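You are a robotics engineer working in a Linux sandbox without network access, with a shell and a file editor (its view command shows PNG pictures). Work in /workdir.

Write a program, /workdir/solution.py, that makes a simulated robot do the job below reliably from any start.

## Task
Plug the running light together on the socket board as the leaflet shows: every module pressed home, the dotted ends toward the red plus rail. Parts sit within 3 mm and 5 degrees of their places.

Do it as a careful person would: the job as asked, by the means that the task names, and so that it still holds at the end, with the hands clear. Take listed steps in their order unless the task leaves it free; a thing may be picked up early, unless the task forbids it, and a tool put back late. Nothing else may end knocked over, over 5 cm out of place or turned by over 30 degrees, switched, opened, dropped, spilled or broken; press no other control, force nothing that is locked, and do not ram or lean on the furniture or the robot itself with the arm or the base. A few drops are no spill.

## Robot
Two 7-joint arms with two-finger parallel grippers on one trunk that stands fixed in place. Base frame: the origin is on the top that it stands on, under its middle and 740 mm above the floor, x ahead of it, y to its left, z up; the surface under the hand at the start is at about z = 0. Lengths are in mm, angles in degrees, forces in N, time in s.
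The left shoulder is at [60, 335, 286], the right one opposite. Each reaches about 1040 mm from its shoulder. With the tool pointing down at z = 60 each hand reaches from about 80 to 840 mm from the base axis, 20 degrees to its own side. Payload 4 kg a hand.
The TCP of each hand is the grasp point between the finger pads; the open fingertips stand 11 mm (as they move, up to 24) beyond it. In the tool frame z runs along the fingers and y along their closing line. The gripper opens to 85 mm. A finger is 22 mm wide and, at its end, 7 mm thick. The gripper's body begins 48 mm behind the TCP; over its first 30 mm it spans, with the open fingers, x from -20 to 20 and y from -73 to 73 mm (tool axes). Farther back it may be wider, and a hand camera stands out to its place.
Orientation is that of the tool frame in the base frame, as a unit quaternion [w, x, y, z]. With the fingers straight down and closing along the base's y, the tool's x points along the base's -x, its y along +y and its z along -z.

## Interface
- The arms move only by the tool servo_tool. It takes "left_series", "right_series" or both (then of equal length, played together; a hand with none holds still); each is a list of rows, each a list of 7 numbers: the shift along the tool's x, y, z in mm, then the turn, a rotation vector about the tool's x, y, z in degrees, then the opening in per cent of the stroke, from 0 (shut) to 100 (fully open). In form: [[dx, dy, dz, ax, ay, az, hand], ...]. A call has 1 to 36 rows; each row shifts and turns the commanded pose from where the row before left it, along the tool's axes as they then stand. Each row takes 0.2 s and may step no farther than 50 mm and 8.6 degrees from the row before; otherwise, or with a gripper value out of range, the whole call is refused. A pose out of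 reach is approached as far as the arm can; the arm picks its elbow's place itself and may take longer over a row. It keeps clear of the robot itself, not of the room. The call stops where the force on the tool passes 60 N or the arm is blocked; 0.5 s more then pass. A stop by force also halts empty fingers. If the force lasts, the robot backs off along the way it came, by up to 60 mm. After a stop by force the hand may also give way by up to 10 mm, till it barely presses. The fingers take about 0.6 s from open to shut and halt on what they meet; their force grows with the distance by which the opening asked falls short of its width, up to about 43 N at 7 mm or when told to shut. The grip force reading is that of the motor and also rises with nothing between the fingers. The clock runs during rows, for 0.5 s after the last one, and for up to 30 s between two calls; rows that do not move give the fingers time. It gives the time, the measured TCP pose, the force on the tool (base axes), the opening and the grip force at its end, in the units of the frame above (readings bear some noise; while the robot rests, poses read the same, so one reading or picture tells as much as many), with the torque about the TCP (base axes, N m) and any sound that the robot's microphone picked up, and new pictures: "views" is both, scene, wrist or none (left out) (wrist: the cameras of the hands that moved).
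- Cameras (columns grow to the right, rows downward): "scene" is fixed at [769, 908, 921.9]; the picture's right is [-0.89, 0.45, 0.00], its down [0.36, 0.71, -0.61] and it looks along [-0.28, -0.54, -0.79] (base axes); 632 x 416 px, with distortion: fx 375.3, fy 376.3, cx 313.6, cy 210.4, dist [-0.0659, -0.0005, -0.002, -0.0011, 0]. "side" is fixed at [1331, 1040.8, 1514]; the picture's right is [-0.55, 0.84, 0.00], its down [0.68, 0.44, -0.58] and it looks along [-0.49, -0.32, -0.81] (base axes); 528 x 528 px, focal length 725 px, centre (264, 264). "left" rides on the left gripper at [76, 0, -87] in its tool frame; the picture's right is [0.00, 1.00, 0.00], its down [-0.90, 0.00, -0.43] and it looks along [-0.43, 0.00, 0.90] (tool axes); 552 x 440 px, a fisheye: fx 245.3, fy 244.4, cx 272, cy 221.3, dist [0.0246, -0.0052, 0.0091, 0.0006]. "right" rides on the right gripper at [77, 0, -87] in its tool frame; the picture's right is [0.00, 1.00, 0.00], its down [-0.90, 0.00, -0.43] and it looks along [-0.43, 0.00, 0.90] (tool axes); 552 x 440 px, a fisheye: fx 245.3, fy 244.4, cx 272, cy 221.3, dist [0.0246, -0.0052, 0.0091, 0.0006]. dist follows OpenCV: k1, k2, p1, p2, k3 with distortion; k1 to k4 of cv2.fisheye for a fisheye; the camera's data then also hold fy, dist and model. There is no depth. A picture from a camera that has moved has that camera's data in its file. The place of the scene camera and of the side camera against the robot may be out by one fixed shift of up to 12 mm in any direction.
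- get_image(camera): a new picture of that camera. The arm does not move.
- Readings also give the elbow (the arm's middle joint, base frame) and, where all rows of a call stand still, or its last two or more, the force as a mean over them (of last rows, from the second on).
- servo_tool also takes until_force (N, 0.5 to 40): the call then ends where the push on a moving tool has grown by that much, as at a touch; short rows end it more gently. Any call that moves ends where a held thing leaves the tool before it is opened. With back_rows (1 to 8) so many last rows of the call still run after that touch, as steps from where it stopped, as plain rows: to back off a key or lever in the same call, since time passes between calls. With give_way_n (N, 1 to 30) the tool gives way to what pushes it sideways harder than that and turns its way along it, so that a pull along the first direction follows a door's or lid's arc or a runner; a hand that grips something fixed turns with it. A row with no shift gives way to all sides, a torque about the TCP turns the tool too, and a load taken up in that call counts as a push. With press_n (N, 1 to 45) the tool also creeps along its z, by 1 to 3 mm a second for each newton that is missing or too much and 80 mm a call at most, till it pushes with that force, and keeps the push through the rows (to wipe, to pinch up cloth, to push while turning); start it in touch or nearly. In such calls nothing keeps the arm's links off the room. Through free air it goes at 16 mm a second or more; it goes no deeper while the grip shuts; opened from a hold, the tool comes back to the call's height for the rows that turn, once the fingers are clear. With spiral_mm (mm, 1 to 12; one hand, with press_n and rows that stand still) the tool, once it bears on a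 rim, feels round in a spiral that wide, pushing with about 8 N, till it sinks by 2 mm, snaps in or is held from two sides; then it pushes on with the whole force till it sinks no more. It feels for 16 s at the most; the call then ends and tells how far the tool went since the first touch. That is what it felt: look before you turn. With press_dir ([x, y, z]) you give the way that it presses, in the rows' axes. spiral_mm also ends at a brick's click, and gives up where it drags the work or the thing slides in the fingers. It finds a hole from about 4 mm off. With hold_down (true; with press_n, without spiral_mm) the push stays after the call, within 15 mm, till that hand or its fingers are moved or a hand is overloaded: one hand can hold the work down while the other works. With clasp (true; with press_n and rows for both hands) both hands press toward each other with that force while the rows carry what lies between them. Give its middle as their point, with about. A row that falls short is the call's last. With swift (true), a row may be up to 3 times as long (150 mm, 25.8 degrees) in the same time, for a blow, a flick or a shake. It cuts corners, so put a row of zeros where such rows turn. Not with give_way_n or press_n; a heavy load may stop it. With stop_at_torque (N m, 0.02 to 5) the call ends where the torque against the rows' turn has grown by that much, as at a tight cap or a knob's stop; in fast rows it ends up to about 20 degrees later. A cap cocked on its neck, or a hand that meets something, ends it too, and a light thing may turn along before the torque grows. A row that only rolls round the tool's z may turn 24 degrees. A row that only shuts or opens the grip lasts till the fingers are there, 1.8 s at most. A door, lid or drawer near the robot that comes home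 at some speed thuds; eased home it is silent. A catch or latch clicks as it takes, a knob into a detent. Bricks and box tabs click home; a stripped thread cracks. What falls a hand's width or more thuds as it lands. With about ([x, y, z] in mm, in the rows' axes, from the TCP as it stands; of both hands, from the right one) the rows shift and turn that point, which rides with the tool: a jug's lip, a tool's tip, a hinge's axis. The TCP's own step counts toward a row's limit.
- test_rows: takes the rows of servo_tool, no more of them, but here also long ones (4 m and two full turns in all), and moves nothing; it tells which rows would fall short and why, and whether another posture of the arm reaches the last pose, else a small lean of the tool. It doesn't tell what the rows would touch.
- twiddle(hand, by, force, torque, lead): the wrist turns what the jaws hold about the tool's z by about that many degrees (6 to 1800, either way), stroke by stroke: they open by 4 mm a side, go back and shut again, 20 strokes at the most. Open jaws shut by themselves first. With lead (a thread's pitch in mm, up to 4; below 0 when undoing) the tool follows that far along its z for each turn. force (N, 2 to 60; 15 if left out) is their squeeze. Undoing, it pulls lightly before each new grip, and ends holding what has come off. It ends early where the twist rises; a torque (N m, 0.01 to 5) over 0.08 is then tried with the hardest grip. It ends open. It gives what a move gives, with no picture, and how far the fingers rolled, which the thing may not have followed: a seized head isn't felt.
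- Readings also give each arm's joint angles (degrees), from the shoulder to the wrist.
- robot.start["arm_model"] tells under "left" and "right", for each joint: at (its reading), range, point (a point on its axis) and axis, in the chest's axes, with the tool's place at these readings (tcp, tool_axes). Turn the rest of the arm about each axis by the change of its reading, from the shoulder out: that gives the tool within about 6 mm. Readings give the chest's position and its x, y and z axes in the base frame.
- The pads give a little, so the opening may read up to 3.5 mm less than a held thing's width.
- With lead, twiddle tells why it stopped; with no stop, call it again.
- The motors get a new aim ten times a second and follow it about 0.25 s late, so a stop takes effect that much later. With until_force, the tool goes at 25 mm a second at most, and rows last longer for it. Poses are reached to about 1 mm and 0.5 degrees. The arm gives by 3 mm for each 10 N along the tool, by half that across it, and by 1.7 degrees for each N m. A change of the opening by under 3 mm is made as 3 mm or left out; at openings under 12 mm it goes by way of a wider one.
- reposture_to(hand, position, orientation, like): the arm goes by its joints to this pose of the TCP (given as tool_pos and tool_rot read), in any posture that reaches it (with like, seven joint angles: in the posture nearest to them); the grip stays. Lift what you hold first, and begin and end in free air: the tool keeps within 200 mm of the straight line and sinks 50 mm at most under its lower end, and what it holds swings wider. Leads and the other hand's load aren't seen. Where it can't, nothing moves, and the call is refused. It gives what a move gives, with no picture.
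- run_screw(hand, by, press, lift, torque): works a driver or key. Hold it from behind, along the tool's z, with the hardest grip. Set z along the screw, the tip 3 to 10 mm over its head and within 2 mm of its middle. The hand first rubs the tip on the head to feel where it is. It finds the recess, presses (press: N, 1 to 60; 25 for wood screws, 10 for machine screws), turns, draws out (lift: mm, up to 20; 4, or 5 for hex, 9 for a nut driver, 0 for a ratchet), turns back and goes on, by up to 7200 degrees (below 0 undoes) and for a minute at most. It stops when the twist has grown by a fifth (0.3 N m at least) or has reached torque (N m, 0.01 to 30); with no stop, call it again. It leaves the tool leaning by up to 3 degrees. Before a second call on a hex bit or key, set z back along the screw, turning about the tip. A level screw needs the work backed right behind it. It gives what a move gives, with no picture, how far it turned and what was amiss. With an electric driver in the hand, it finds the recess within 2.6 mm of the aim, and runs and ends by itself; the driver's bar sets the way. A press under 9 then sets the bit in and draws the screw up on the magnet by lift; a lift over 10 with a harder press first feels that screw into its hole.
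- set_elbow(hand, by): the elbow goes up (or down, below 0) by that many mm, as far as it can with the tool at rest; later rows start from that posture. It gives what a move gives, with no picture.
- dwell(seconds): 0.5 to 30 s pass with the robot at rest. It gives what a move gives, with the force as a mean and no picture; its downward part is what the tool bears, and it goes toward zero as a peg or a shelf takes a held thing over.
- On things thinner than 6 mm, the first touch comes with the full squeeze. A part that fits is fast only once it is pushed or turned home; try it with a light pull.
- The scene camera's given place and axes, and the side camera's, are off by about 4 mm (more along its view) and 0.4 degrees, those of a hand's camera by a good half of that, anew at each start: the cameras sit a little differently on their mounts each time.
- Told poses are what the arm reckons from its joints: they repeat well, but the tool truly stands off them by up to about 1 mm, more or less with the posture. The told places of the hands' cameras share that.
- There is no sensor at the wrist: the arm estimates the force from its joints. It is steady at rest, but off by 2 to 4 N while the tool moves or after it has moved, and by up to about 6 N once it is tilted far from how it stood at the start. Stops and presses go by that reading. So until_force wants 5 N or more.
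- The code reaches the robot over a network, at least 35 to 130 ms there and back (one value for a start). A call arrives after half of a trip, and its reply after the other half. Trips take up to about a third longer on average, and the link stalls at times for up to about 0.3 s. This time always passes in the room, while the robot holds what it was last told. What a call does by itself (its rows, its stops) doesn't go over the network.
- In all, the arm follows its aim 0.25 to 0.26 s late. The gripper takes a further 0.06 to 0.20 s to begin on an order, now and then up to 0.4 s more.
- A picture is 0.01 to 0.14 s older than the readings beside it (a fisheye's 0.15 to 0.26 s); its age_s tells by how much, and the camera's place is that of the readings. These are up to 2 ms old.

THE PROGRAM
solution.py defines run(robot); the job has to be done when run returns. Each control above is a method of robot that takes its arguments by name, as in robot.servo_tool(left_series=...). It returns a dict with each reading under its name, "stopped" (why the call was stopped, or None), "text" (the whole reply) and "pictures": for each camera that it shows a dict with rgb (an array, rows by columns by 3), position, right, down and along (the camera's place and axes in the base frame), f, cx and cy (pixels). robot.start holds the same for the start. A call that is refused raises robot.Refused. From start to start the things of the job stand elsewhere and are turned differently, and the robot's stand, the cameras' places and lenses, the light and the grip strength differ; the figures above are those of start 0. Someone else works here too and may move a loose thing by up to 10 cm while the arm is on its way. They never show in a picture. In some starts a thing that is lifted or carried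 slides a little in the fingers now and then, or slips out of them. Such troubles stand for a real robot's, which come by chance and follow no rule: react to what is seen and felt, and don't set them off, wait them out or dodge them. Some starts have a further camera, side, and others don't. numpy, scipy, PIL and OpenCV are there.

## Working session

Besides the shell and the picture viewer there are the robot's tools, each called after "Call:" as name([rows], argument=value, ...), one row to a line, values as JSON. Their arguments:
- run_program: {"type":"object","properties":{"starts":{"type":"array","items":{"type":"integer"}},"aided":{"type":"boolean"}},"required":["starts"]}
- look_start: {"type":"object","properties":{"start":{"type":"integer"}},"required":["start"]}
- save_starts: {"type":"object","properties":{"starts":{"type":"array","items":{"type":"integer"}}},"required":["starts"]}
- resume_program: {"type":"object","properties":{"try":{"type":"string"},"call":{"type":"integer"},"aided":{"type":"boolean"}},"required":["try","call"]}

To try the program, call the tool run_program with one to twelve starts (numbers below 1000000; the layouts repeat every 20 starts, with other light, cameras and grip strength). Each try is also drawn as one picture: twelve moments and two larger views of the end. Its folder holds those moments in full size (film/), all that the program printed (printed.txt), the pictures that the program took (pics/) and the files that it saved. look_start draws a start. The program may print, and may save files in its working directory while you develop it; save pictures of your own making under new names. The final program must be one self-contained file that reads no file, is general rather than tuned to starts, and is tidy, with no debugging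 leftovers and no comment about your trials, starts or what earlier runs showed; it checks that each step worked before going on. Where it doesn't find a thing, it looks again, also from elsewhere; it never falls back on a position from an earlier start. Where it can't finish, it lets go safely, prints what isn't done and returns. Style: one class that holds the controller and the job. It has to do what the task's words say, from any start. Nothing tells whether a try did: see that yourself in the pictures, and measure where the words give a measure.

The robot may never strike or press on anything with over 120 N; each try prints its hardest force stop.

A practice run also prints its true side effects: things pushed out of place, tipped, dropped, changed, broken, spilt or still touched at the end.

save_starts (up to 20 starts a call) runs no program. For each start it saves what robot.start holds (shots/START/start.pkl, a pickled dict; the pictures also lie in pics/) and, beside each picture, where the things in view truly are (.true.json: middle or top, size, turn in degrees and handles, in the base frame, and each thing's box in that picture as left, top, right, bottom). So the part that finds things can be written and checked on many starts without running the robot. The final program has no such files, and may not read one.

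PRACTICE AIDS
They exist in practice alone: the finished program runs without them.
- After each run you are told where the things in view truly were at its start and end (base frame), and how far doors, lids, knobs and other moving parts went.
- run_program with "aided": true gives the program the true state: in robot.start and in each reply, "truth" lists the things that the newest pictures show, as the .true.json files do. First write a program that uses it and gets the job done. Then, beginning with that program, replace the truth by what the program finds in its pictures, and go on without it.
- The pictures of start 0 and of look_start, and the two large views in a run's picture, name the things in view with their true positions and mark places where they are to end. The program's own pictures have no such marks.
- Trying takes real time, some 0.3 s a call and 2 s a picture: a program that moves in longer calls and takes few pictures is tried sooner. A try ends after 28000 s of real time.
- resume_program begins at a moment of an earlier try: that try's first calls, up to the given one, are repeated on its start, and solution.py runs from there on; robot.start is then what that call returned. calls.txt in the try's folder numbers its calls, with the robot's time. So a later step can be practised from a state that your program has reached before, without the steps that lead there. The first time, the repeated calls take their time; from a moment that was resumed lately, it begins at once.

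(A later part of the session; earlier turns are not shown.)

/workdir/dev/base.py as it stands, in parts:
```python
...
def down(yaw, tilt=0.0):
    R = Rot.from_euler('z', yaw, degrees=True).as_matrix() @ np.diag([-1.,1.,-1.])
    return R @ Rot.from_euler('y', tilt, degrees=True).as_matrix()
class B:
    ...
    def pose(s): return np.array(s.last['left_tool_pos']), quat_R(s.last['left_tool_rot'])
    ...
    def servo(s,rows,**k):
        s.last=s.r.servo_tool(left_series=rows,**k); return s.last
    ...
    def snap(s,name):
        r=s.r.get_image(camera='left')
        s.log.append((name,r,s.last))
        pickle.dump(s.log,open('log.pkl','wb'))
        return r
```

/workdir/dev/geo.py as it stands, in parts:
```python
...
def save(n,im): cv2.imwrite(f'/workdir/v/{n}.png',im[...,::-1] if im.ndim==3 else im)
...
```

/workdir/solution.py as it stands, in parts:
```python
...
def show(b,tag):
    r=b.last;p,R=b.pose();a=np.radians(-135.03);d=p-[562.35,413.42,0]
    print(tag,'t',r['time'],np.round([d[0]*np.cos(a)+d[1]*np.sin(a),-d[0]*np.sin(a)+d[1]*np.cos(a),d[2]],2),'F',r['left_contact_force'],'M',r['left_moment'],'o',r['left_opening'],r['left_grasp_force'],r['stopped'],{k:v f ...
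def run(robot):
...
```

```bash
cd /workdir; sed -i 's/startswith((.left_.,/startswith(("left ","left_",/' solution.py; sed 's/{"left joints allow[^]]*]//' runs/004_start0/printed.txt | head -100 | cut -c1-130; cd dev; cat > t1.py <<'EOF'
from geo import *
import sys
L=pickle.load(open(f'../runs/{sys.argv[1]}/log.pkl','rb'))
g=[]
for n,r,l in L:
    im=cv2.resize(r['pictures']['left']['rgb'][170:370,197:347],None,fx=1.7,fy=1.7,interpolation=cv2.INTER_CUBIC); cv2.putText(im,n,(2,20),0,.7,(255,0,0),2); g.append(im)
k=int(sys.argv[2])
while len(g)%k: g.append(g[0]*0)
save('a',np.vstack([np.hstack(g[j:j+k]) for j in range(0,len(g),k)]))
EOF
python3 t1.py 004_start0 8
```

```text
go t 2.4 [202.51 -25.16  99.3 ] F [0.0, 0.2, 0.3] M [-0.04, -0.17, 0.0] o 32.8 0.1 None }
still t 3.4 [202.08 -25.3   99.7 ] F [0.2, 0.2, 0.1] M [-0.03, -0.15, 0.0] o 32.8 0.1 None }
go t 5.1 [202.58 -26.08  51.8 ] F [-0.6, -1.0, 0.8] M [0.06, -0.19, 0.07] o 32.8 0.1 None }
still t 6.1 [202.37 -25.87  52.2 ] F [-0.5, -1.3, 0.9] M [0.08, -0.18, 0.08] o 32.8 0.1 None }
still t 7.3 [202.37 -25.87  52.  ] F [-0.6, -1.3, 0.6] M [0.1, -0.21, 0.08] o 18.9 42.3 None }
still t 8.3 [202.37 -25.87  52.1 ] F [-0.5, -1.4, 0.7] M [0.1, -0.2, 0.07] o 18.9 43.0 None }
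pull t 9.3 [202.01 -25.65  55.  ] F [-0.5, -1.5, 0.3] M [0.15, 0.05, -0.01] o 18.9 42.6 None }
pull t 10.2 [202.65 -26.15  58.1 ] F [-0.8, -2.1, 0.2] M [-0.02, -0.23, -0.16] o 18.9 42.5 None }
pull t 11.1 [202.51 -26.29  61.1 ] F [-1.6, -1.9, -0.6] M [0.32, -0.32, -0.03] o 18.9 42.9 None }
pull t 11.9 [202.3 -25.8  64. ] F [-1.9, -1.2, -0.3] M [0.25, -0.3, 0.0] o 18.9 42.7 None }
pull t 12.7 [202.51 -25.87  67.5 ] F [-0.2, -1.5, -0.8] M [0.52, -0.1, 0.04] o 18.9 42.5 None }
go t 13.8 [201.66 -25.87 114.6 ] F [-0.3, 0.1, 1.1] M [0.06, 0.0, -0.18] o 18.9 42.7 None }
still t 14.8 [201.66 -26.01 114.2 ] F [-0.3, -0.1, 1.2] M [0.1, 0.0, -0.17] o 18.9 42.9 None }
go t 17.3 [-91.2   54.38 114.3 ] F [-2.6, 0.2, 1.7] M [0.13, -0.44, 0.18] o 18.9 43.0 None }
go t 18.5 [-88.72  54.17  78.4 ] F [-1.4, -1.0, 1.9] M [0.27, -0.18, 0.04] o 18.9 42.6 None }
still t 19.6 [-89.14  54.03  78.7 ] F [-1.5, -0.9, 1.9] M [0.24, -0.2, 0.05] o 18.9 43.0 None }
push t 20.5 [-89.    53.74  76.1 ] F [-1.3, -0.7, 1.8] M [0.1, -0.23, 0.16] o 18.9 42.4 None }
push t 21.4 [-89.14  53.74  74.  ] F [-0.9, -1.1, 1.7] M [0.29, -0.21, 0.11] o 18.9 42.8 None }
push t 22.3 [-89.29  53.88  72.6 ] F [-0.2, -0.8, 1.9] M [0.29, -0.12, -0.08] o 18.9 42.7 None }
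push t 23.1 [-89.14  53.88  70.2 ] F [-0.7, -0.8, 1.6] M [0.32, 0.11, -0.03] o 18.9 42.3 None }
push t 24.0 [-89.92  53.81  68.3 ] F [0.2, 0.4, 2.2] M [0.11, 0.01, 0.05] o 18.9 42.6 None }
push t 24.8 [-89.99  53.88  67.6 ] F [0.6, 1.5, 3.9] M [0.21, -0.1, 0.07] o 18.9 42.8 None }
push t 25.6 [-89.85  53.88  66.4 ] F [0.0, 1.8, 6.2] M [0.28, -0.12, 0.0] o 18.9 42.0 None }
push t 26.5 [-89.99  53.74  65.5 ] F [-0.3, 1.5, 7.0] M [0.27, -0.21, -0.13] o 18.9 42.8 None }
push t 27.3 [-89.99  53.74  62.3 ] F [0.5, 0.3, 4.6] M [0.54, -0.09, 0.0] o 18.9 43.2 None }
push t 28.1 [-89.99  53.74  62.1 ] F [0.0, 0.2, 6.4] M [0.52, -0.06, 0.0] o 18.9 42.2 None }
push t 29.0 [-89.85  53.74  61.6 ] F [-1.5, 0.1, 8.9] M [0.48, 0.0, -0.01] o 18.9 42.8 None }
push t 29.8 [-89.99  53.74  60.8 ] F [-2.5, -0.3, 12.0] M [0.49, 0.03, 0.0] o 18.9 42.8 None }
push t 30.6 [-90.06  53.81  60.5 ] F [-3.4, -0.3, 13.4] M [0.47, 0.02, 0.0] o 18.9 42.7 None }
push t 31.5 [-89.92  53.95  60.1 ] F [-4.4, -0.5, 16.2] M [0.46, 0.09, 0.0] o 18.9 42.9 None }
push t 32.3 [-90.06  53.95  55.8 ] F [-2.8, 0.4, 12.3] M [0.19, 0.18, 0.18] o 18.9 42.6 None , 'heard': 'snap'}
push t 33.1 [-90.06  53.95  55.8 ] F [-4.2, 0.3, 15.6] M [0.17, 0.23, 0.17] o 18.9 42.6 None }
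still t 34.9 [-89.99  53.88  55.7 ] F [0.4, -1.3, 1.3] M [0.23, -0.06, 0.16] o 32.8 0.1 None }
still t 36.0 [-90.06  53.95  55.8 ] F [0.2, -1.3, 1.2] M [0.24, -0.08, 0.16] o 32.8 0.1 None }
go t 37.1 [-88.86  54.59 106.5 ] F [-0.7, 0.2, 0.8] M [-0.04, 0.0, 0.06] o 32.8 0.0 None }
still t 38.1 [-89.29  54.45 106.  ] F [-0.6, 0.3, 0.8] M [-0.02, -0.04, 0.14] o 32.8 0.1 None }
go t 40.9 [247.52  26.55 100.5 ] F [-0.7, -0.7, 1.3] M [0.06, -0.04, -0.09] o 32.8 0.2 None }
still t 41.9 [247.17  26.62 100.4 ] F [-0.2, -0.7, 1.0] M [0.07, -0.03, -0.02] o 32.8 0.0 None }
go t 43.6 [246.96  24.72  52.2 ] F [-1.0, -0.4, 1.0] M [0.33, -0.19, -0.17] o 32.8 0.0 None }
still t 44.6 [247.17  24.64  52.3 ] F [-1.2, 0.1, 0.9] M [0.27, -0.22, -0.21] o 32.8 0.1 None }
still t 45.8 [247.24  24.57  52.1 ] F [-1.0, 0.1, 1.0] M [0.25, -0.21, -0.22] o 18.9 43.5 None }
still t 46.8 [247.24  24.57  52.2 ] F [-1.0, 0.0, 1.0] M [0.27, -0.2, -0.21] o 18.9 42.7 None }
pull t 47.8 [247.03  25.35  55.2 ] F [-0.5, -0.9, 0.2] M [0.36, -0.36, -0.04] o 18.9 42.4 None }
pull t 48.6 [246.96  25.28  58.1 ] F [-1.0, -1.1, -0.1] M [0.43, -0.34, 0.04] o 18.9 42.8 None }
pull t 49.4 [246.96  24.86  61.3 ] F [-0.2, -0.3, 0.1] M [0.08, -0.24, 0.0] o 18.9 42.6 None }
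pull t 50.2 [247.17  25.63  64.6 ] F [-0.9, 0.0, -0.2] M [0.13, -0.21, -0.1] o 18.9 42.9 None }
pull t 51.1 [247.1   25.28  66.7 ] F [-0.2, 0.0, -0.5] M [0.14, -0.01, -0.07] o 18.9 42.4 None }
go t 52.1 [247.24  24.86 115.8 ] F [-0.7, -0.3, 1.1] M [0.01, -0.31, -0.17] o 18.9 42.8 None }
still t 53.1 [246.89  25.07 115.4 ] F [-0.9, -0.1, 1.2] M [0.01, -0.27, -0.15] o 18.9 42.5 None }
go t 55.3 [  1.93  54.92 114.7 ] F [-2.4, -0.7, -0.1] M [0.2, -0.26, -0.15] o 18.9 42.5 None }
go t 56.5 [ 1.44 53.44 79.5 ] F [-0.6, -1.0, 0.6] M [0.28, -0.13, -0.11] o 18.9 43.0 None }
still t 57.6 [ 1.58 53.15 79.3 ] F [-0.6, -0.9, 0.8] M [0.16, -0.12, 0.03] o 18.9 43.0 None }
push t 58.5 [ 1.44 53.3  76.7 ] F [-0.9, -0.4, 1.2] M [0.03, -0.12, -0.14] o 18.9 42.4 None }
push t 59.4 [ 1.72 53.15 74.7 ] F [0.0, -0.7, 1.6] M [0.12, 0.09, -0.16] o 18.9 42.9 None }
push t 60.2 [ 1.58 53.15 72.5 ] F [-0.3, -0.4, 2.5] M [0.13, -0.15, -0.02] o 18.9 42.9 None }
push t 61.0 [ 1.15 53.44 71.6 ] F [0.1, -0.6, 1.9] M [0.15, -0.16, -0.02] o 18.9 42.8 None }
push t 62.1 [ 0.8  53.79 69.5 ] F [-0.2, 0.0, 3.1] M [0.28, -0.23, -0.11] o 18.9 43.8 None }
push t 62.9 [ 0.73 53.86 69.5 ] F [-1.7, -0.2, 7.5] M [0.26, -0.16, -0.11] o 18.9 42.6 None }
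push t 63.7 [ 0.73 53.86 69.4 ] F [-2.9, -0.3, 10.7] M [0.28, -0.09, -0.1] o 18.9 42.4 None }
push t 64.6 [ 0.16 53.15 66.5 ] F [-2.1, 1.1, 6.7] M [0.33, -0.37, 0.0] o 18.9 42.5 None }
push t 65.4 [ 0.16 53.15 63.  ] F [0.0, 0.9, 4.5] M [0.31, -0.12, -0.16] o 18.9 42.4 None }
push t 66.2 [ 0.09 53.08 62.3 ] F [-1.1, 1.0, 8.0] M [0.24, -0.17, -0.14] o 18.9 42.9 None }
push t 67.0 [ 0.09 53.08 61.8 ] F [-1.7, 0.9, 10.0] M [0.27, -0.1, -0.11] o 18.9 42.8 None }
push t 67.9 [ 0.09 52.94 61.5 ] F [-2.6, 0.5, 12.2] M [0.3, -0.09, -0.12] o 18.9 43.2 None }
push t 68.7 [ 0.16 53.15 60.6 ] F [-3.7, 0.6, 15.3] M [0.31, 0.01, -0.15] o 18.9 43.1 None }
push t 69.6 [ 0.16 53.15 60.1 ] F [-4.3, 0.8, 17.5] M [0.24, 0.11, -0.1] o 18.9 42.7 None }
push t 70.5 [2.000e-02 5.315e+01 5.620e+01] F [-3.2, 0.2, 15.0] M [0.41, 0.15, -0.05] o 18.9 42.6 None , 'heard': 'snap'}
push t 71.3 [2.000e-02 5.315e+01 5.620e+01] F [-4.5, 0.2, 18.5] M [0.4, 0.2, -0.05] o 18.9 42.6 None }
still t 72.9 [ 0.16 53.01 56.  ] F [-0.1, -1.3, 1.5] M [0.39, -0.1, -0.03] o 32.8 0.0 None }
still t 73.9 [-5.000e-02  5.308e+01  5.630e+01] F [0.0, -1.5, 1.6] M [0.42, -0.08, -0.03] o 32.8 0.0 None }
go t 75.0 [  1.01  54.29 106.  ] F [-1.1, 0.7, 1.0] M [0.04, -0.22, -0.13] o 32.8 0.1 None }
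still t 76.1 [  1.15  54.43 105.6 ] F [-1.0, 1.0, 1.5] M [0.02, -0.19, -0.14] o 32.8 0.0 None }
go t 78.5 [292.83 -76.66 100.5 ] F [-1.0, -0.7, 2.1] M [0.36, -0.2, 0.04] o 32.8 0.2 None }
still t 79.5 [292.05 -76.45 100.3 ] F [-0.7, -0.5, 1.6] M [0.29, -0.17, -0.02] o 32.8 0.0 None }
go t 81.0 [292.97 -77.37  52.  ] F [-1.1, -0.1, 2.2] M [0.17, -0.2, -0.04] o 32.8 0.1 None }
still t 82.1 [292.76 -77.15  52.4 ] F [-1.1, 0.0, 2.0] M [0.15, -0.2, -0.04] o 32.8 0.1 None }
still t 83.4 [292.83 -77.23  52.2 ] F [-1.3, -0.1, 2.0] M [0.16, -0.22, -0.04] o 18.9 43.3 None }
still t 84.5 [292.83 -77.23  52.3 ] F [-1.2, 0.0, 2.1] M [0.15, -0.21, -0.04] o 18.9 42.9 None }
pull t 85.4 [292.27 -76.52  55.5 ] F [-1.3, 0.0, 1.2] M [0.12, -0.4, 0.02] o 18.9 42.2 None }
pull t 86.2 [292.34 -76.16  58.1 ] F [-1.0, 0.1, 0.7] M [0.11, -0.18, -0.06] o 18.9 42.3 None }
pull t 87.1 [292.41 -76.24  61.3 ] F [-0.1, -0.1, 0.9] M [0.07, -0.15, 0.02] o 18.9 42.9 None }
pull t 87.9 [292.55 -76.24  64.4 ] F [-0.2, -0.5, 0.6] M [0.08, -0.34, 0.07] o 18.9 42.5 None }
pull t 88.7 [292.48 -76.59  67.2 ] F [-0.4, -1.0, 1.3] M [0.22, -0.08, 0.06] o 18.9 43.3 None }
go t 89.8 [292.27 -76.8  115.2 ] F [0.1, -0.8, -0.1] M [0.3, -0.11, -0.02] o 18.9 42.5 None }
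still t 90.8 [292.41 -76.94 114.7 ] F [0.2, -0.8, 0.0] M [0.23, -0.03, -0.01] o 18.9 42.6 None }
go t 93.0 [ 89.04  56.95 115.4 ] F [-0.9, 0.4, 0.1] M [-0.13, -0.12, -0.11] o 18.9 42.9 None }
go t 94.2 [90.11 56.45 77.4 ] F [0.3, -2.2, 1.4] M [0.38, 0.07, -0.09] o 18.9 43.4 None }
still t 95.2 [90.03 56.81 77.9 ] F [0.3, -2.2, 1.4] M [0.38, 0.08, -0.09] o 18.9 42.8 None }
push t 96.2 [90.11 56.74 75.2 ] F [-1.2, -1.8, 0.6] M [0.36, -0.31, -0.06] o 18.9 42.6 None }
push t 97.0 [89.89 56.67 74.5 ] F [-1.4, -2.0, 0.7] M [0.56, -0.38, -0.05] o 18.9 42.7 None }
push t 97.8 [89.96 56.31 72.3 ] F [-1.6, -1.8, 1.0] M [0.44, -0.41, 0.04] o 18.9 43.0 None }
push t 98.7 [89.89 56.67 71.5 ] F [-2.0, -1.5, 3.4] M [0.37, -0.45, -0.08] o 18.9 42.6 None }
push t 99.5 [89.96 56.74 71.5 ] F [-3.4, -1.7, 7.1] M [0.41, -0.39, -0.07] o 18.9 42.8 None }
push t 100.3 [89.89 56.81 71.4 ] F [-4.6, -1.5, 11.0] M [0.42, -0.3, -0.07] o 18.9 42.9 None }
push t 101.2 [89.82 56.88 71.4 ] F [-5.8, -1.3, 15.0] M [0.43, -0.25, -0.06] o 18.9 42.2 None }
push t 102.0 [89.82 56.88 71.4 ] F [-7.1, -1.3, 18.8] M [0.45, -0.2, -0.08] o 18.9 42.8 None }
push t 102.8 [89.89 56.95 71.4 ] F [-7.8, -0.2, 22.6] M [0.48, -0.18, -0.1] o 18.9 42.2 None }
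push t 103.6 [89.75 56.95 71.4 ] F [-9.3, -1.1, 26.6] M [0.45, -0.1, -0.09] o 18.9 42.9 None }
push t 104.5 [89.82 56.88 71.4 ] F [-10.1, -0.1, 30.2] M [0.49, -0.07, -0.1] o 18.9 43.3 None }
push t 105.3 [89.75 56.95 71.4 ] F [-11.2, 0.1, 34.0] M [0.47, -0.02, -0.1] o 18.9 42.4 None }
```

View /workdir/v/a.png

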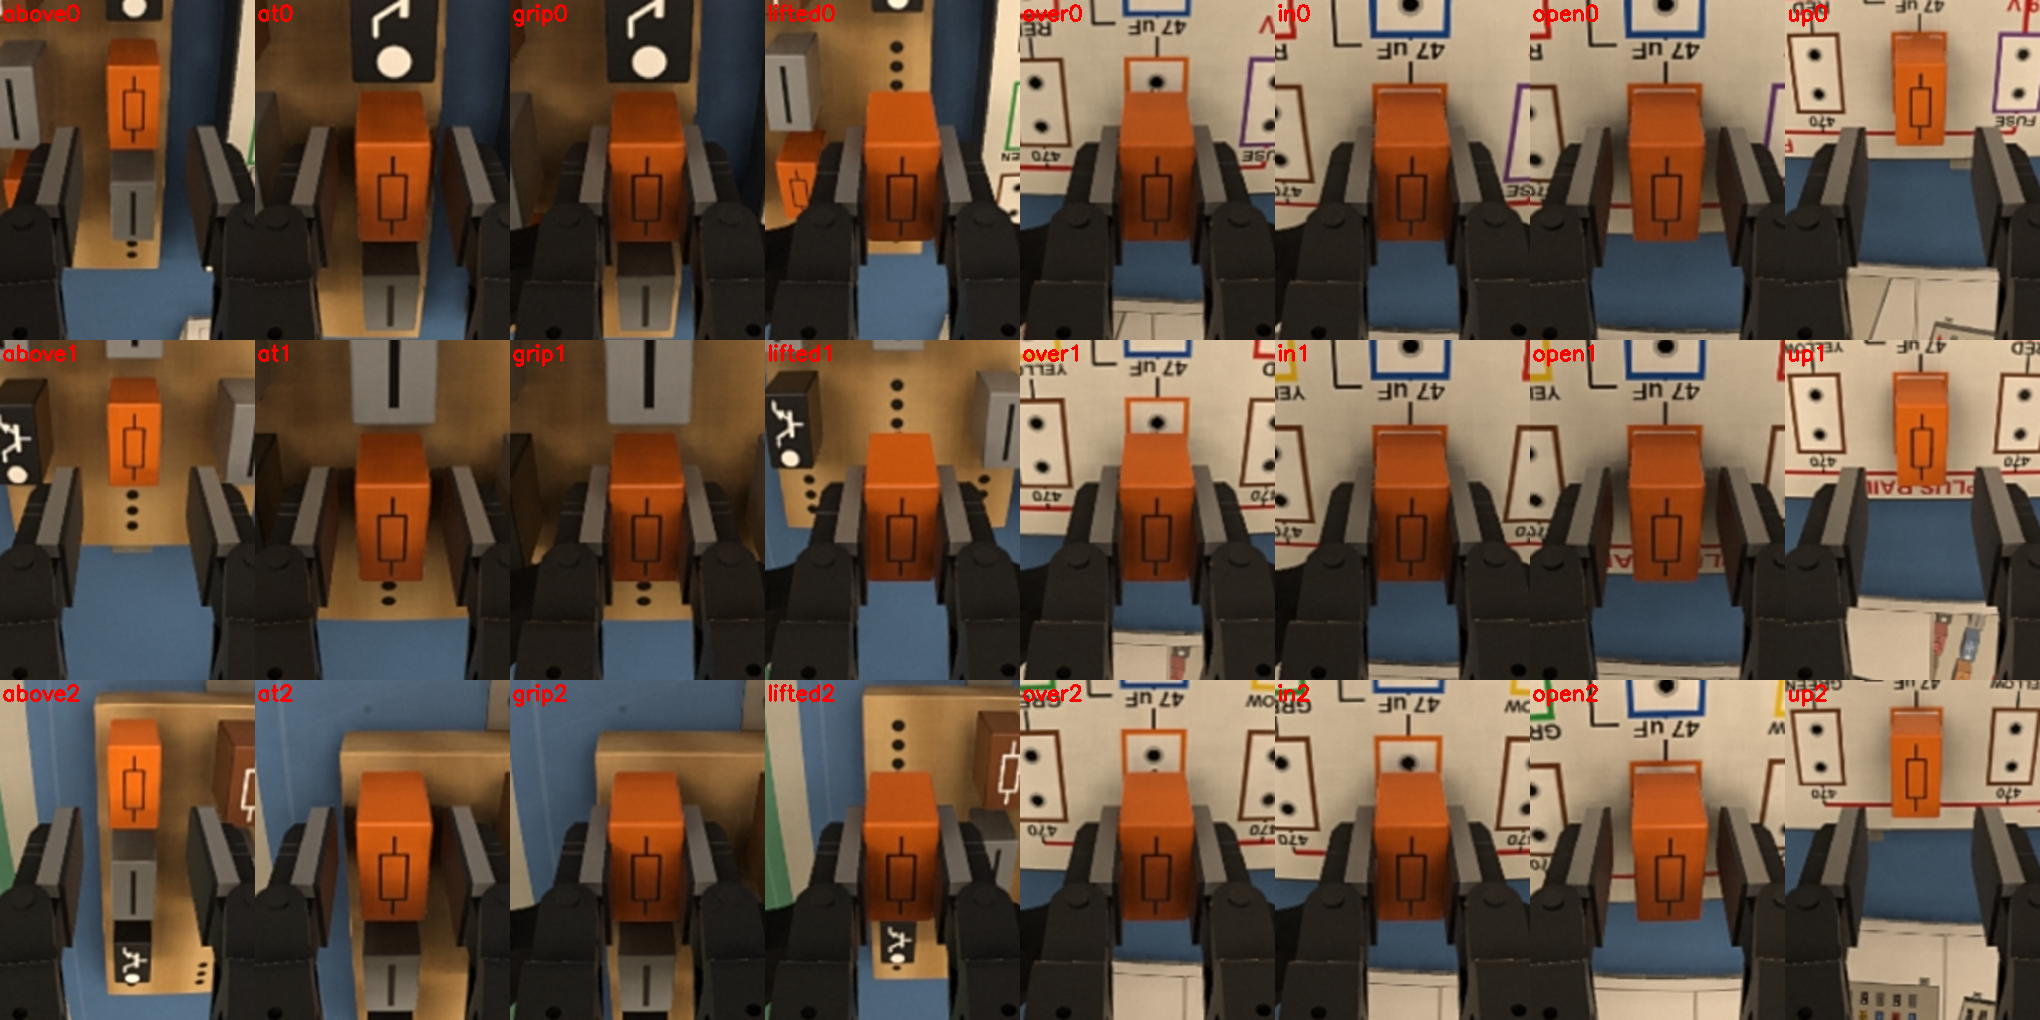

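```bash
cd /workdir; cat dev/base.py > solution.py; cat >> solution.py <<'EOF'
def W(x,y,z):
    a=np.radians(-135.03); return np.array([562.35+x*np.cos(a)-y*np.sin(a),413.42+x*np.sin(a)+y*np.cos(a),z])
def show(b,tag):
    r=b.last;p,R=b.pose();a=np.radians(-135.03);d=p-[562.35,413.42,0]
    print(tag,'t',r['time'],np.round([d[0]*np.cos(a)+d[1]*np.sin(a),-d[0]*np.sin(a)+d[1]*np.cos(a),d[2]],2),'F',r['left_contact_force'],'o',r['left_opening'],r['left_grasp_force'],r['stopped'],{k:v for k,v in r.items() if not k.startswith(('left','right_','chest')) and k not in('text','pictures','time','stopped','truth')})
JOB=[((202,-25.5),0,(-90,54)),((247,25.5),0,(0,54)),((292,-76.5),0,(90,54)),
((-202,25.5),0,(-45,54)),((-202,-25.5),0,(45,54)),((247,-76.5),0,(135,54)),
((-202,-76.5),0,(-90,0)),((-247,25.5),0,(0,0)),((-292,-76.5),1,(90,0)),
((-292,-25.5),0,(135,0)),((-247,-25.5),0,(45,0)),((-247,-76.5),1,(-45,0)),
((202,25.5),0,(-90,-54)),((247,-25.5),0,(0,-54)),((292,-25.5),0,(90,-54)),
((-292,25.5),1,(-45,-54)),((202,-76.5),0,(45,-54)),((292,25.5),0,(135,-54)),((-202,76.5),0,(-135,54))]
def run(robot):
    np.set_printoptions(suppress=True)
    b=B(robot)
    def keep(name):
        if name:
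            b.log.append((name,{'pictures':b.last['pictures']},{k:v for k,v in b.last.items() if k!='pictures'}))
    def go(*pts,name=None,still=0,tag='go',**k):
        rows=[];last=b.last;p0,R0=b.pose()
        for x,y,z,yaw,step in pts:
            R=down(yaw);p=W(x,y,z)
            rv=Rot.from_matrix(R0.T@R).as_rotvec(degrees=True)
            n=max(1,int(np.ceil(max(np.linalg.norm(p-p0)/step,np.linalg.norm(rv)/8))))
            Rc=R0
            for i in range(n):
                rows.append([*map(float,Rc.T@(p-p0)/n),*map(float,rv/n),float(b.grip)])
                Rc=Rc@Rot.from_rotvec(rv/n,degrees=True).as_matrix()
            p0,R0=p,R
        rows+=[[0,0,0,0,0,0,b.grip]]*still
        while len(rows)>36: b.servo(rows[:36]); rows=rows[36:]
        if name: k['views']='wrist'
        b.servo(rows,**k); show(b,name or tag); keep(name)
    b.grip=100
    go((0,0,230,-45,45),name='wide',still=3)
    go((0,-20,135,-135,45),name='cal1',still=3)
    go((0,-50,135,-225,45),name='cal2',still=3)
    go((0,-20,135,-135,45),(0,10,135,-45,45),name='cal0',still=3)
    for x in (-247,247):
        for y in (10,70): go((x,y,140,-45,45),name=f'rack{x}_{y}',still=3)
    b.grip=38
    for n,((sx,sy),flip,(tx,ty)) in enumerate(JOB):
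        yaw=-225 if flip else -45
        pre=[(sx,sy,122,-135,45)] if flip else []
        go(*pre,(sx,sy,122,yaw,45),(sx,sy,95,yaw,30),name=f'above{n}',still=2)
        go((sx,sy,52,yaw,15),still=1)
        b.grip=0; go(name=f'grip{n}',still=2)
        pre=[((sx+tx)/2,(sy+ty)/2,122,-135,45)] if flip else []
        go((sx,sy,72,yaw,10),(sx,sy,122,yaw,30),*pre,(tx,ty,122,-45,40),(tx,ty,80,-45,20),name=f'over{n}',still=2)
        if b.last['left_opening']>15 and not b.last['stopped']:
            go((tx,ty,60,-45,4),until_force=10,tag='feel')
            if b.pose()[0][2]<67:
                p=b.pose()[0]
                b.servo([[0,0,4,0,0,0,0]]*5+[[0,0,0,0,0,0,0]],until_force=24); show(b,'press')
            else: print('MISSED',n); b.snap(f'missed{n}'); go((tx,ty,122,-45,20)); go((0,-150,122,-45,40),(0,-150,60,-45,20))
        else:
            print('LOST',n); b.servo([[0,0,0,0,0,0,0]]*5,views='both'); keep(f'lost{n}')
        b.grip=38; go(still=2,tag='open')
        p=b.pose()[0]
        b.servo(b.rows([p[0],p[1],122],down(-45),step=25))
    go((0,10,135,-45,45),name='end',still=3)
    pickle.dump(b.log,open('log.pkl','wb'))
EOF
```

```text
(no output)
```

Call:
run_program(starts=[1,2,3,4,5,6,7,8,9,10,11,13])

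```text
start 1: the program ran to its end; ended at 327 s after 168 calls; force stops 0; side effects: none; picture: runs/005_start1/film.png
truly, at the start (base frame, mm): fuse module middle [759.0, 502.0, 28.0], turned -135.0 degrees; orange resistor module middle [406.0, 221.0, 28.0], turned -135.0 degrees; brown resistor module middle [687.0, 575.0, 28.0], turned -135.0 degrees; capacitor module middle [755.0, 570.0, 28.0], turned -135.0 degrees; red lamp module middle [683.0, 642.0, 33.0], turned 45.0 degrees; link module middle [338.0, 225.0, 28.0], turned -135.0 degrees; transistor module middle [374.0, 189.0, 28.0], turned -135.0 degrees; orange resistor module middle [401.0, 289.0, 28.0], turned -135.0 degrees; brown resistor module middle [333.0, 293.0, 28.0], turned -135.0 degrees; capacitor module middle [715.0, 674.0, 28.0], turned 45.0 degrees; yellow lamp module middle [719.0, 606.0, 33.0], turned -135.0 degrees; link module middle [437.0, 253.0, 28.0], turned -135.0 degrees; transistor module middle [365.0, 325.0, 28.0], turned -135.0 degrees; orange resistor module middle [302.0, 261.0, 28.0], turned -135.0 degrees; brown resistor module middle [723.0, 538.0, 28.0], turned -135.0 degrees; capacitor module middle [651.0, 611.0, 28.0], turned -135.0 degrees
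truly, at the end (base frame, mm): fuse module middle [696.0, 471.0, 32.0], turned -135.0 degrees; orange resistor module middle [434.0, 501.0, 10.0], turned 120.0 degrees; brown resistor module middle [468.0, 530.0, 10.0], turned -131.0 degrees; capacitor module middle [745.0, 558.0, 30.0], turned -134.0 degrees; red lamp module middle [509.0, 537.0, 10.0], turned 163.0 degrees; link module middle [460.0, 388.0, 32.0], turned -135.0 degrees; transistor module middle [429.0, 356.0, 32.0], turned -135.0 degrees; orange resistor module middle [664.0, 439.0, 32.0], turned -135.0 degrees; brown resistor module middle [505.0, 280.0, 32.0], turned -135.0 degrees; capacitor module middle [714.0, 674.0, 28.0], turned 44.0 degrees; yellow lamp module middle [530.0, 382.0, 37.0], turned -135.0 degrees; link module middle [588.0, 515.0, 32.0], turned -135.0 degrees; transistor module middle [492.0, 420.0, 32.0], turned -135.0 degrees; orange resistor module middle [537.0, 312.0, 32.0], turned -135.0 degrees; brown resistor module middle [632.0, 407.0, 32.0], turned -135.0 degrees; capacitor module middle [626.0, 478.0, 32.0], turned -135.0 degrees
, -0.4] o 0.0 22.0 None {}
LOST 15
open t 276.8 [-248.35   -6.87   66.3 ] F [-1.4, 0.8, -0.4] o 31.9 0.0 None {}
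above16 t 283.9 [201.47 -76.14  96.6 ] F [-0.6, 0.3, -0.6] o 31.9 0.1 None {}
go t 285.3 [201.54 -76.92  52.1 ] F [-1.4, 1.1, -0.9] o 31.9 0.0 None {}
grip16 t 286.6 [202.11 -76.92  52.1 ] F [-3.0, -0.8, -0.7] o 18.7 26.3 None {}
over16 t 289.8 [ 44.41 -53.81  79.5 ] F [-1.3, 0.4, 0.5] o 18.7 26.6 None {}
feel t 291.5 [ 45.83 -54.23  61.6 ] F [-3.8, -2.6, 5.0] o 18.7 26.6 None {}
press t 293.2 [ 46.04 -54.16  55.6 ] F [-1.6, -0.6, 0.5] o 18.7 26.4 stopped in row 6 (left hand): the force on the tool changed by as much as was asked; the commanded pose now lies on the row's line, as far along as the tool got {'heard': 'snap', 'stopped in row 6 (left hand)': "the force on the tool changed by as much as was asked; the commanded pose now lies on the row's line, as far along as the tool got"}
open t 294.3 [ 46.04 -54.16  55.6 ] F [-1.5, 0.0, -0.2] o 31.9 0.1 None {}
above17 t 297.8 [291.58  25.09  93.1 ] F [-1.0, -0.3, -0.2] o 31.9 0.0 None {}
go t 299.2 [292.07  25.45  52.5 ] F [-0.6, 1.0, -0.3] o 31.9 0.0 None {}
grip17 t 300.5 [292.14  25.38  52.5 ] F [-0.6, 1.0, -0.3] o 18.7 27.6 None {}
over17 t 303.9 [135.06 -53.62  78.7 ] F [-1.5, 0.3, 0.6] o 18.7 26.6 None {}
feel t 305.4 [135.91 -54.04  62.2 ] F [-3.8, -1.6, 7.4] o 18.7 26.3 None {}
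press t 307.1 [136.05 -53.9   56.1 ] F [-1.5, 0.9, 1.1] o 18.7 27.2 stopped in row 5 (left hand): the force on the tool changed by as much as was asked; the commanded pose now lies on the row's line, as far along as the tool got {'heard': 'snap', 'stopped in row 5 (left hand)': "the force on the tool changed by as much as was asked; the commanded pose now lies on the row's line, as far along as the tool got"}
open t 308.2 [135.06 -54.33  56.  ] F [-1.4, 1.1, 1.0] o 31.9 0.1 None {}
above18 t 313.2 [-202.58   76.17   95.4 ] F [-0.4, 0.7, -0.2] o 31.9 0.0 None {}
go t 314.6 [-202.08   76.52   52.5 ] F [-1.0, 0.8, -0.4] o 31.9 0.0 None {}
grip18 t 315.9 [-202.22   76.52   52.7 ] F [-1.0, 0.2, 0.3] o 18.7 27.1 None {}
over18 t 319.1 [-134.33   54.21   78.9 ] F [-1.2, 0.0, -0.2] o 18.7 26.6 None {}
feel t 320.6 [-134.68   54.14   62.6 ] F [-3.9, -1.4, 5.5] o 18.7 26.7 None {}
press t 322.4 [-134.89   54.21   56.4 ] F [-11.0, -3.5, 24.6] o 18.7 26.9 None {'heard': 'snap'}
open t 324.1 [-134.54   54.28   55.5 ] F [-1.5, 0.6, 0.5] o 31.9 0.0 None {}
end t 327.2 [  0.82  10.37 134.8 ] F [-0.2, 2.3, -1.3] o 31.9 0.0 None {}

start 2: the program ran to its end; ended at 339 s after 162 calls; force stops 0; side effects: none; picture: runs/005_start2/film.png
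truly, at the start (base frame, mm): fuse module middle [759.0, 502.0, 28.0], turned -135.0 degrees; orange resistor module middle [406.0, 221.0, 28.0], turned -135.0 degrees; brown resistor module middle [687.0, 575.0, 28.0], turned -135.0 degrees; capacitor module middle [755.0, 570.0, 28.0], turned -135.0 degrees; red lamp module middle [683.0, 642.0, 33.0], turned 45.0 degrees; link module middle [338.0, 225.0, 28.0], turned -135.0 degrees; transistor module middle [374.0, 189.0, 28.0], turned -135.0 degrees; orange resistor module middle [401.0, 289.0, 28.0], turned -135.0 degrees; brown resistor module middle [333.0, 293.0, 28.0], turned -135.0 degrees; capacitor module middle [715.0, 674.0, 28.0], turned 45.0 degrees; yellow lamp module middle [719.0, 606.0, 33.0], turned -135.0 degrees; link module middle [437.0, 253.0, 28.0], turned -135.0 degrees; transistor module middle [365.0, 325.0, 28.0], turned -135.0 degrees; orange resistor module middle [302.0, 261.0, 28.0], turned -135.0 degrees; brown resistor module middle [723.0, 538.0, 28.0], turned -135.0 degrees; capacitor module middle [651.0, 611.0, 28.0], turned -135.0 degrees
truly, at the end (base frame, mm): fuse module middle [696.0, 471.0, 32.0], turned -135.0 degrees; orange resistor module middle [600.0, 375.0, 32.0], turned -135.0 degrees; brown resistor module middle [569.0, 344.0, 32.0], turned -135.0 degrees; capacitor module middle [708.0, 526.0, 29.0], turned 45.0 degrees; red lamp module middle [594.0, 445.0, 37.0], turned -135.0 degrees; link module middle [460.0, 388.0, 32.0], turned -135.0 degrees; transistor module middle [429.0, 356.0, 32.0], turned -135.0 degrees; orange resistor module middle [664.0, 439.0, 32.0], turned -135.0 degrees; brown resistor module middle [505.0, 280.0, 32.0],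 turned -135.0 degrees; capacitor module middle [715.0, 675.0, 28.0], turned 45.0 degrees; yellow lamp module middle [530.0, 382.0, 37.0], turned -135.0 degrees; link module middle [588.0, 515.0, 32.0], turned -135.0 degrees; transistor module middle [492.0, 420.0, 32.0], turned -135.0 degrees; orange resistor module middle [537.0, 312.0, 32.0], turned -135.0 degrees; brown resistor module middle [632.0, 407.0, 32.0], turned -135.0 degrees; capacitor module middle [626.0, 478.0, 33.0], turned -135.0 degrees
6.9 ] F [0.4, 2.7, 0.3] o 0.0 25.1 None {}
LOST 15
open t 284.6 [-248.5    -6.59   66.9 ] F [0.4, 2.6, 0.3] o 32.0 0.1 None {}
above16 t 292.1 [201.61 -76.14  97.8 ] F [-0.9, 0.2, 0.6] o 32.0 0.1 None {}
go t 293.8 [201.26 -77.49  51.  ] F [-0.4, 2.9, 0.6] o 32.0 0.0 None {}
grip16 t 295.2 [201.26 -77.49  51.  ] F [-0.4, 2.9, 0.5] o 18.7 30.8 None {}
over16 t 298.6 [ 45.47 -52.61  81.1 ] F [-0.2, -0.4, 1.2] o 18.7 30.8 None {}
feel t 300.5 [ 44.7  -54.52  61.4 ] F [-0.6, -1.2, 3.6] o 18.7 31.1 None {}
press t 302.3 [ 45.05 -54.44  55.2 ] F [0.4, -1.2, -0.2] o 18.7 30.8 stopped in row 6 (left hand): the force on the tool changed by as much as was asked; the commanded pose now lies on the row's line, as far along as the tool got {'heard': 'snap', 'stopped in row 6 (left hand)': "the force on the tool changed by as much as was asked; the commanded pose now lies on the row's line, as far along as the tool got"}
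open t 303.7 [ 45.05 -54.44  55.1 ] F [0.7, -1.2, -1.2] o 32.8 0.0 None {}
above17 t 307.4 [291.29  26.22  95.8 ] F [-1.4, 2.3, 0.8] o 32.8 0.0 None {}
go t 308.9 [292.28  25.94  51.5 ] F [1.0, 1.3, 0.4] o 32.8 0.1 None {}
grip17 t 310.1 [292.35  26.01  51.5 ] F [0.9, 1.3, 0.4] o 18.7 30.6 None {}
over17 t 313.7 [135.35 -55.6   80.4 ] F [-2.6, 0.1, 0.8] o 18.7 30.8 None {}
feel t 315.6 [134.85 -53.41  61.5 ] F [-2.0, 2.0, 6.4] o 18.7 30.7 None {}
press t 317.3 [134.78 -53.76  55.7 ] F [-0.7, 0.9, 1.6] o 18.7 30.6 stopped in row 6 (left hand): the force on the tool changed by as much as was asked; the commanded pose now lies on the row's line, as far along as the tool got {'heard': 'snap', 'stopped in row 6 (left hand)': "the force on the tool changed by as much as was asked; the commanded pose now lies on the row's line, as far along as the tool got"}
open t 318.6 [134.71 -53.69  54.4 ] F [-0.4, 1.0, 0.1] o 32.8 0.0 None {}
above18 t 323.9 [-201.73   77.3    94.7 ] F [1.4, 2.0, -0.9] o 32.8 0.2 None {}
go t 325.3 [-201.59   76.88   52.2 ] F [-1.7, 0.4, -0.4] o 32.8 0.1 None {}
grip18 t 326.7 [-201.66   76.81   52.4 ] F [-1.6, 0.6, -0.2] o 19.3 30.8 None {}
over18 t 330.3 [-135.39   54.14   79.8 ] F [-1.4, 0.9, 1.0] o 19.3 30.8 None {}
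feel t 331.9 [-134.89   54.36   62.7 ] F [-0.3, 1.4, 3.5] o 19.3 30.5 None {}
press t 333.7 [-135.32   54.78   56.1 ] F [-6.2, -0.7, 24.5] o 19.3 30.5 None {'heard': 'snap'}
open t 335.4 [-135.04   54.64   55.4 ] F [0.7, 1.1, 0.5] o 32.8 0.0 None {}
end t 338.7 [  0.33   9.74 134.6 ] F [-0.4, 1.4, -0.2] o 32.8 0.1 None {}

start 3: the program ran to its end; ended at 325 s after 160 calls; force stops 0; side effects: none; picture: runs/005_start3/film.png
truly, at the start (base frame, mm): fuse module middle [759.0, 502.0, 28.0], turned -135.0 degrees; orange resistor module middle [406.0, 221.0, 28.0], turned -135.0 degrees; brown resistor module middle [687.0, 575.0, 28.0], turned -135.0 degrees; capacitor module middle [755.0, 570.0, 28.0], turned -135.0 degrees; red lamp module middle [683.0, 642.0, 33.0], turned 45.0 degrees; link module middle [338.0, 225.0, 28.0], turned -135.0 degrees; transistor module middle [374.0, 189.0, 28.0], turned -135.0 degrees; orange resistor module middle [401.0, 289.0, 28.0], turned -135.0 degrees; brown resistor module middle [333.0, 293.0, 28.0], turned -135.0 degrees; capacitor module middle [715.0, 674.0, 28.0], turned 45.0 degrees; yellow lamp module middle [719.0, 606.0, 33.0], turned -135.0 degrees; link module middle [437.0, 253.0, 28.0], turned -135.0 degrees; transistor module middle [365.0, 325.0, 28.0], turned -135.0 degrees; orange resistor module middle [302.0, 261.0, 28.0], turned -135.0 degrees; brown resistor module middle [723.0, 538.0, 28.0], turned -135.0 degrees; capacitor module middle [651.0, 611.0, 28.0], turned -135.0 degrees
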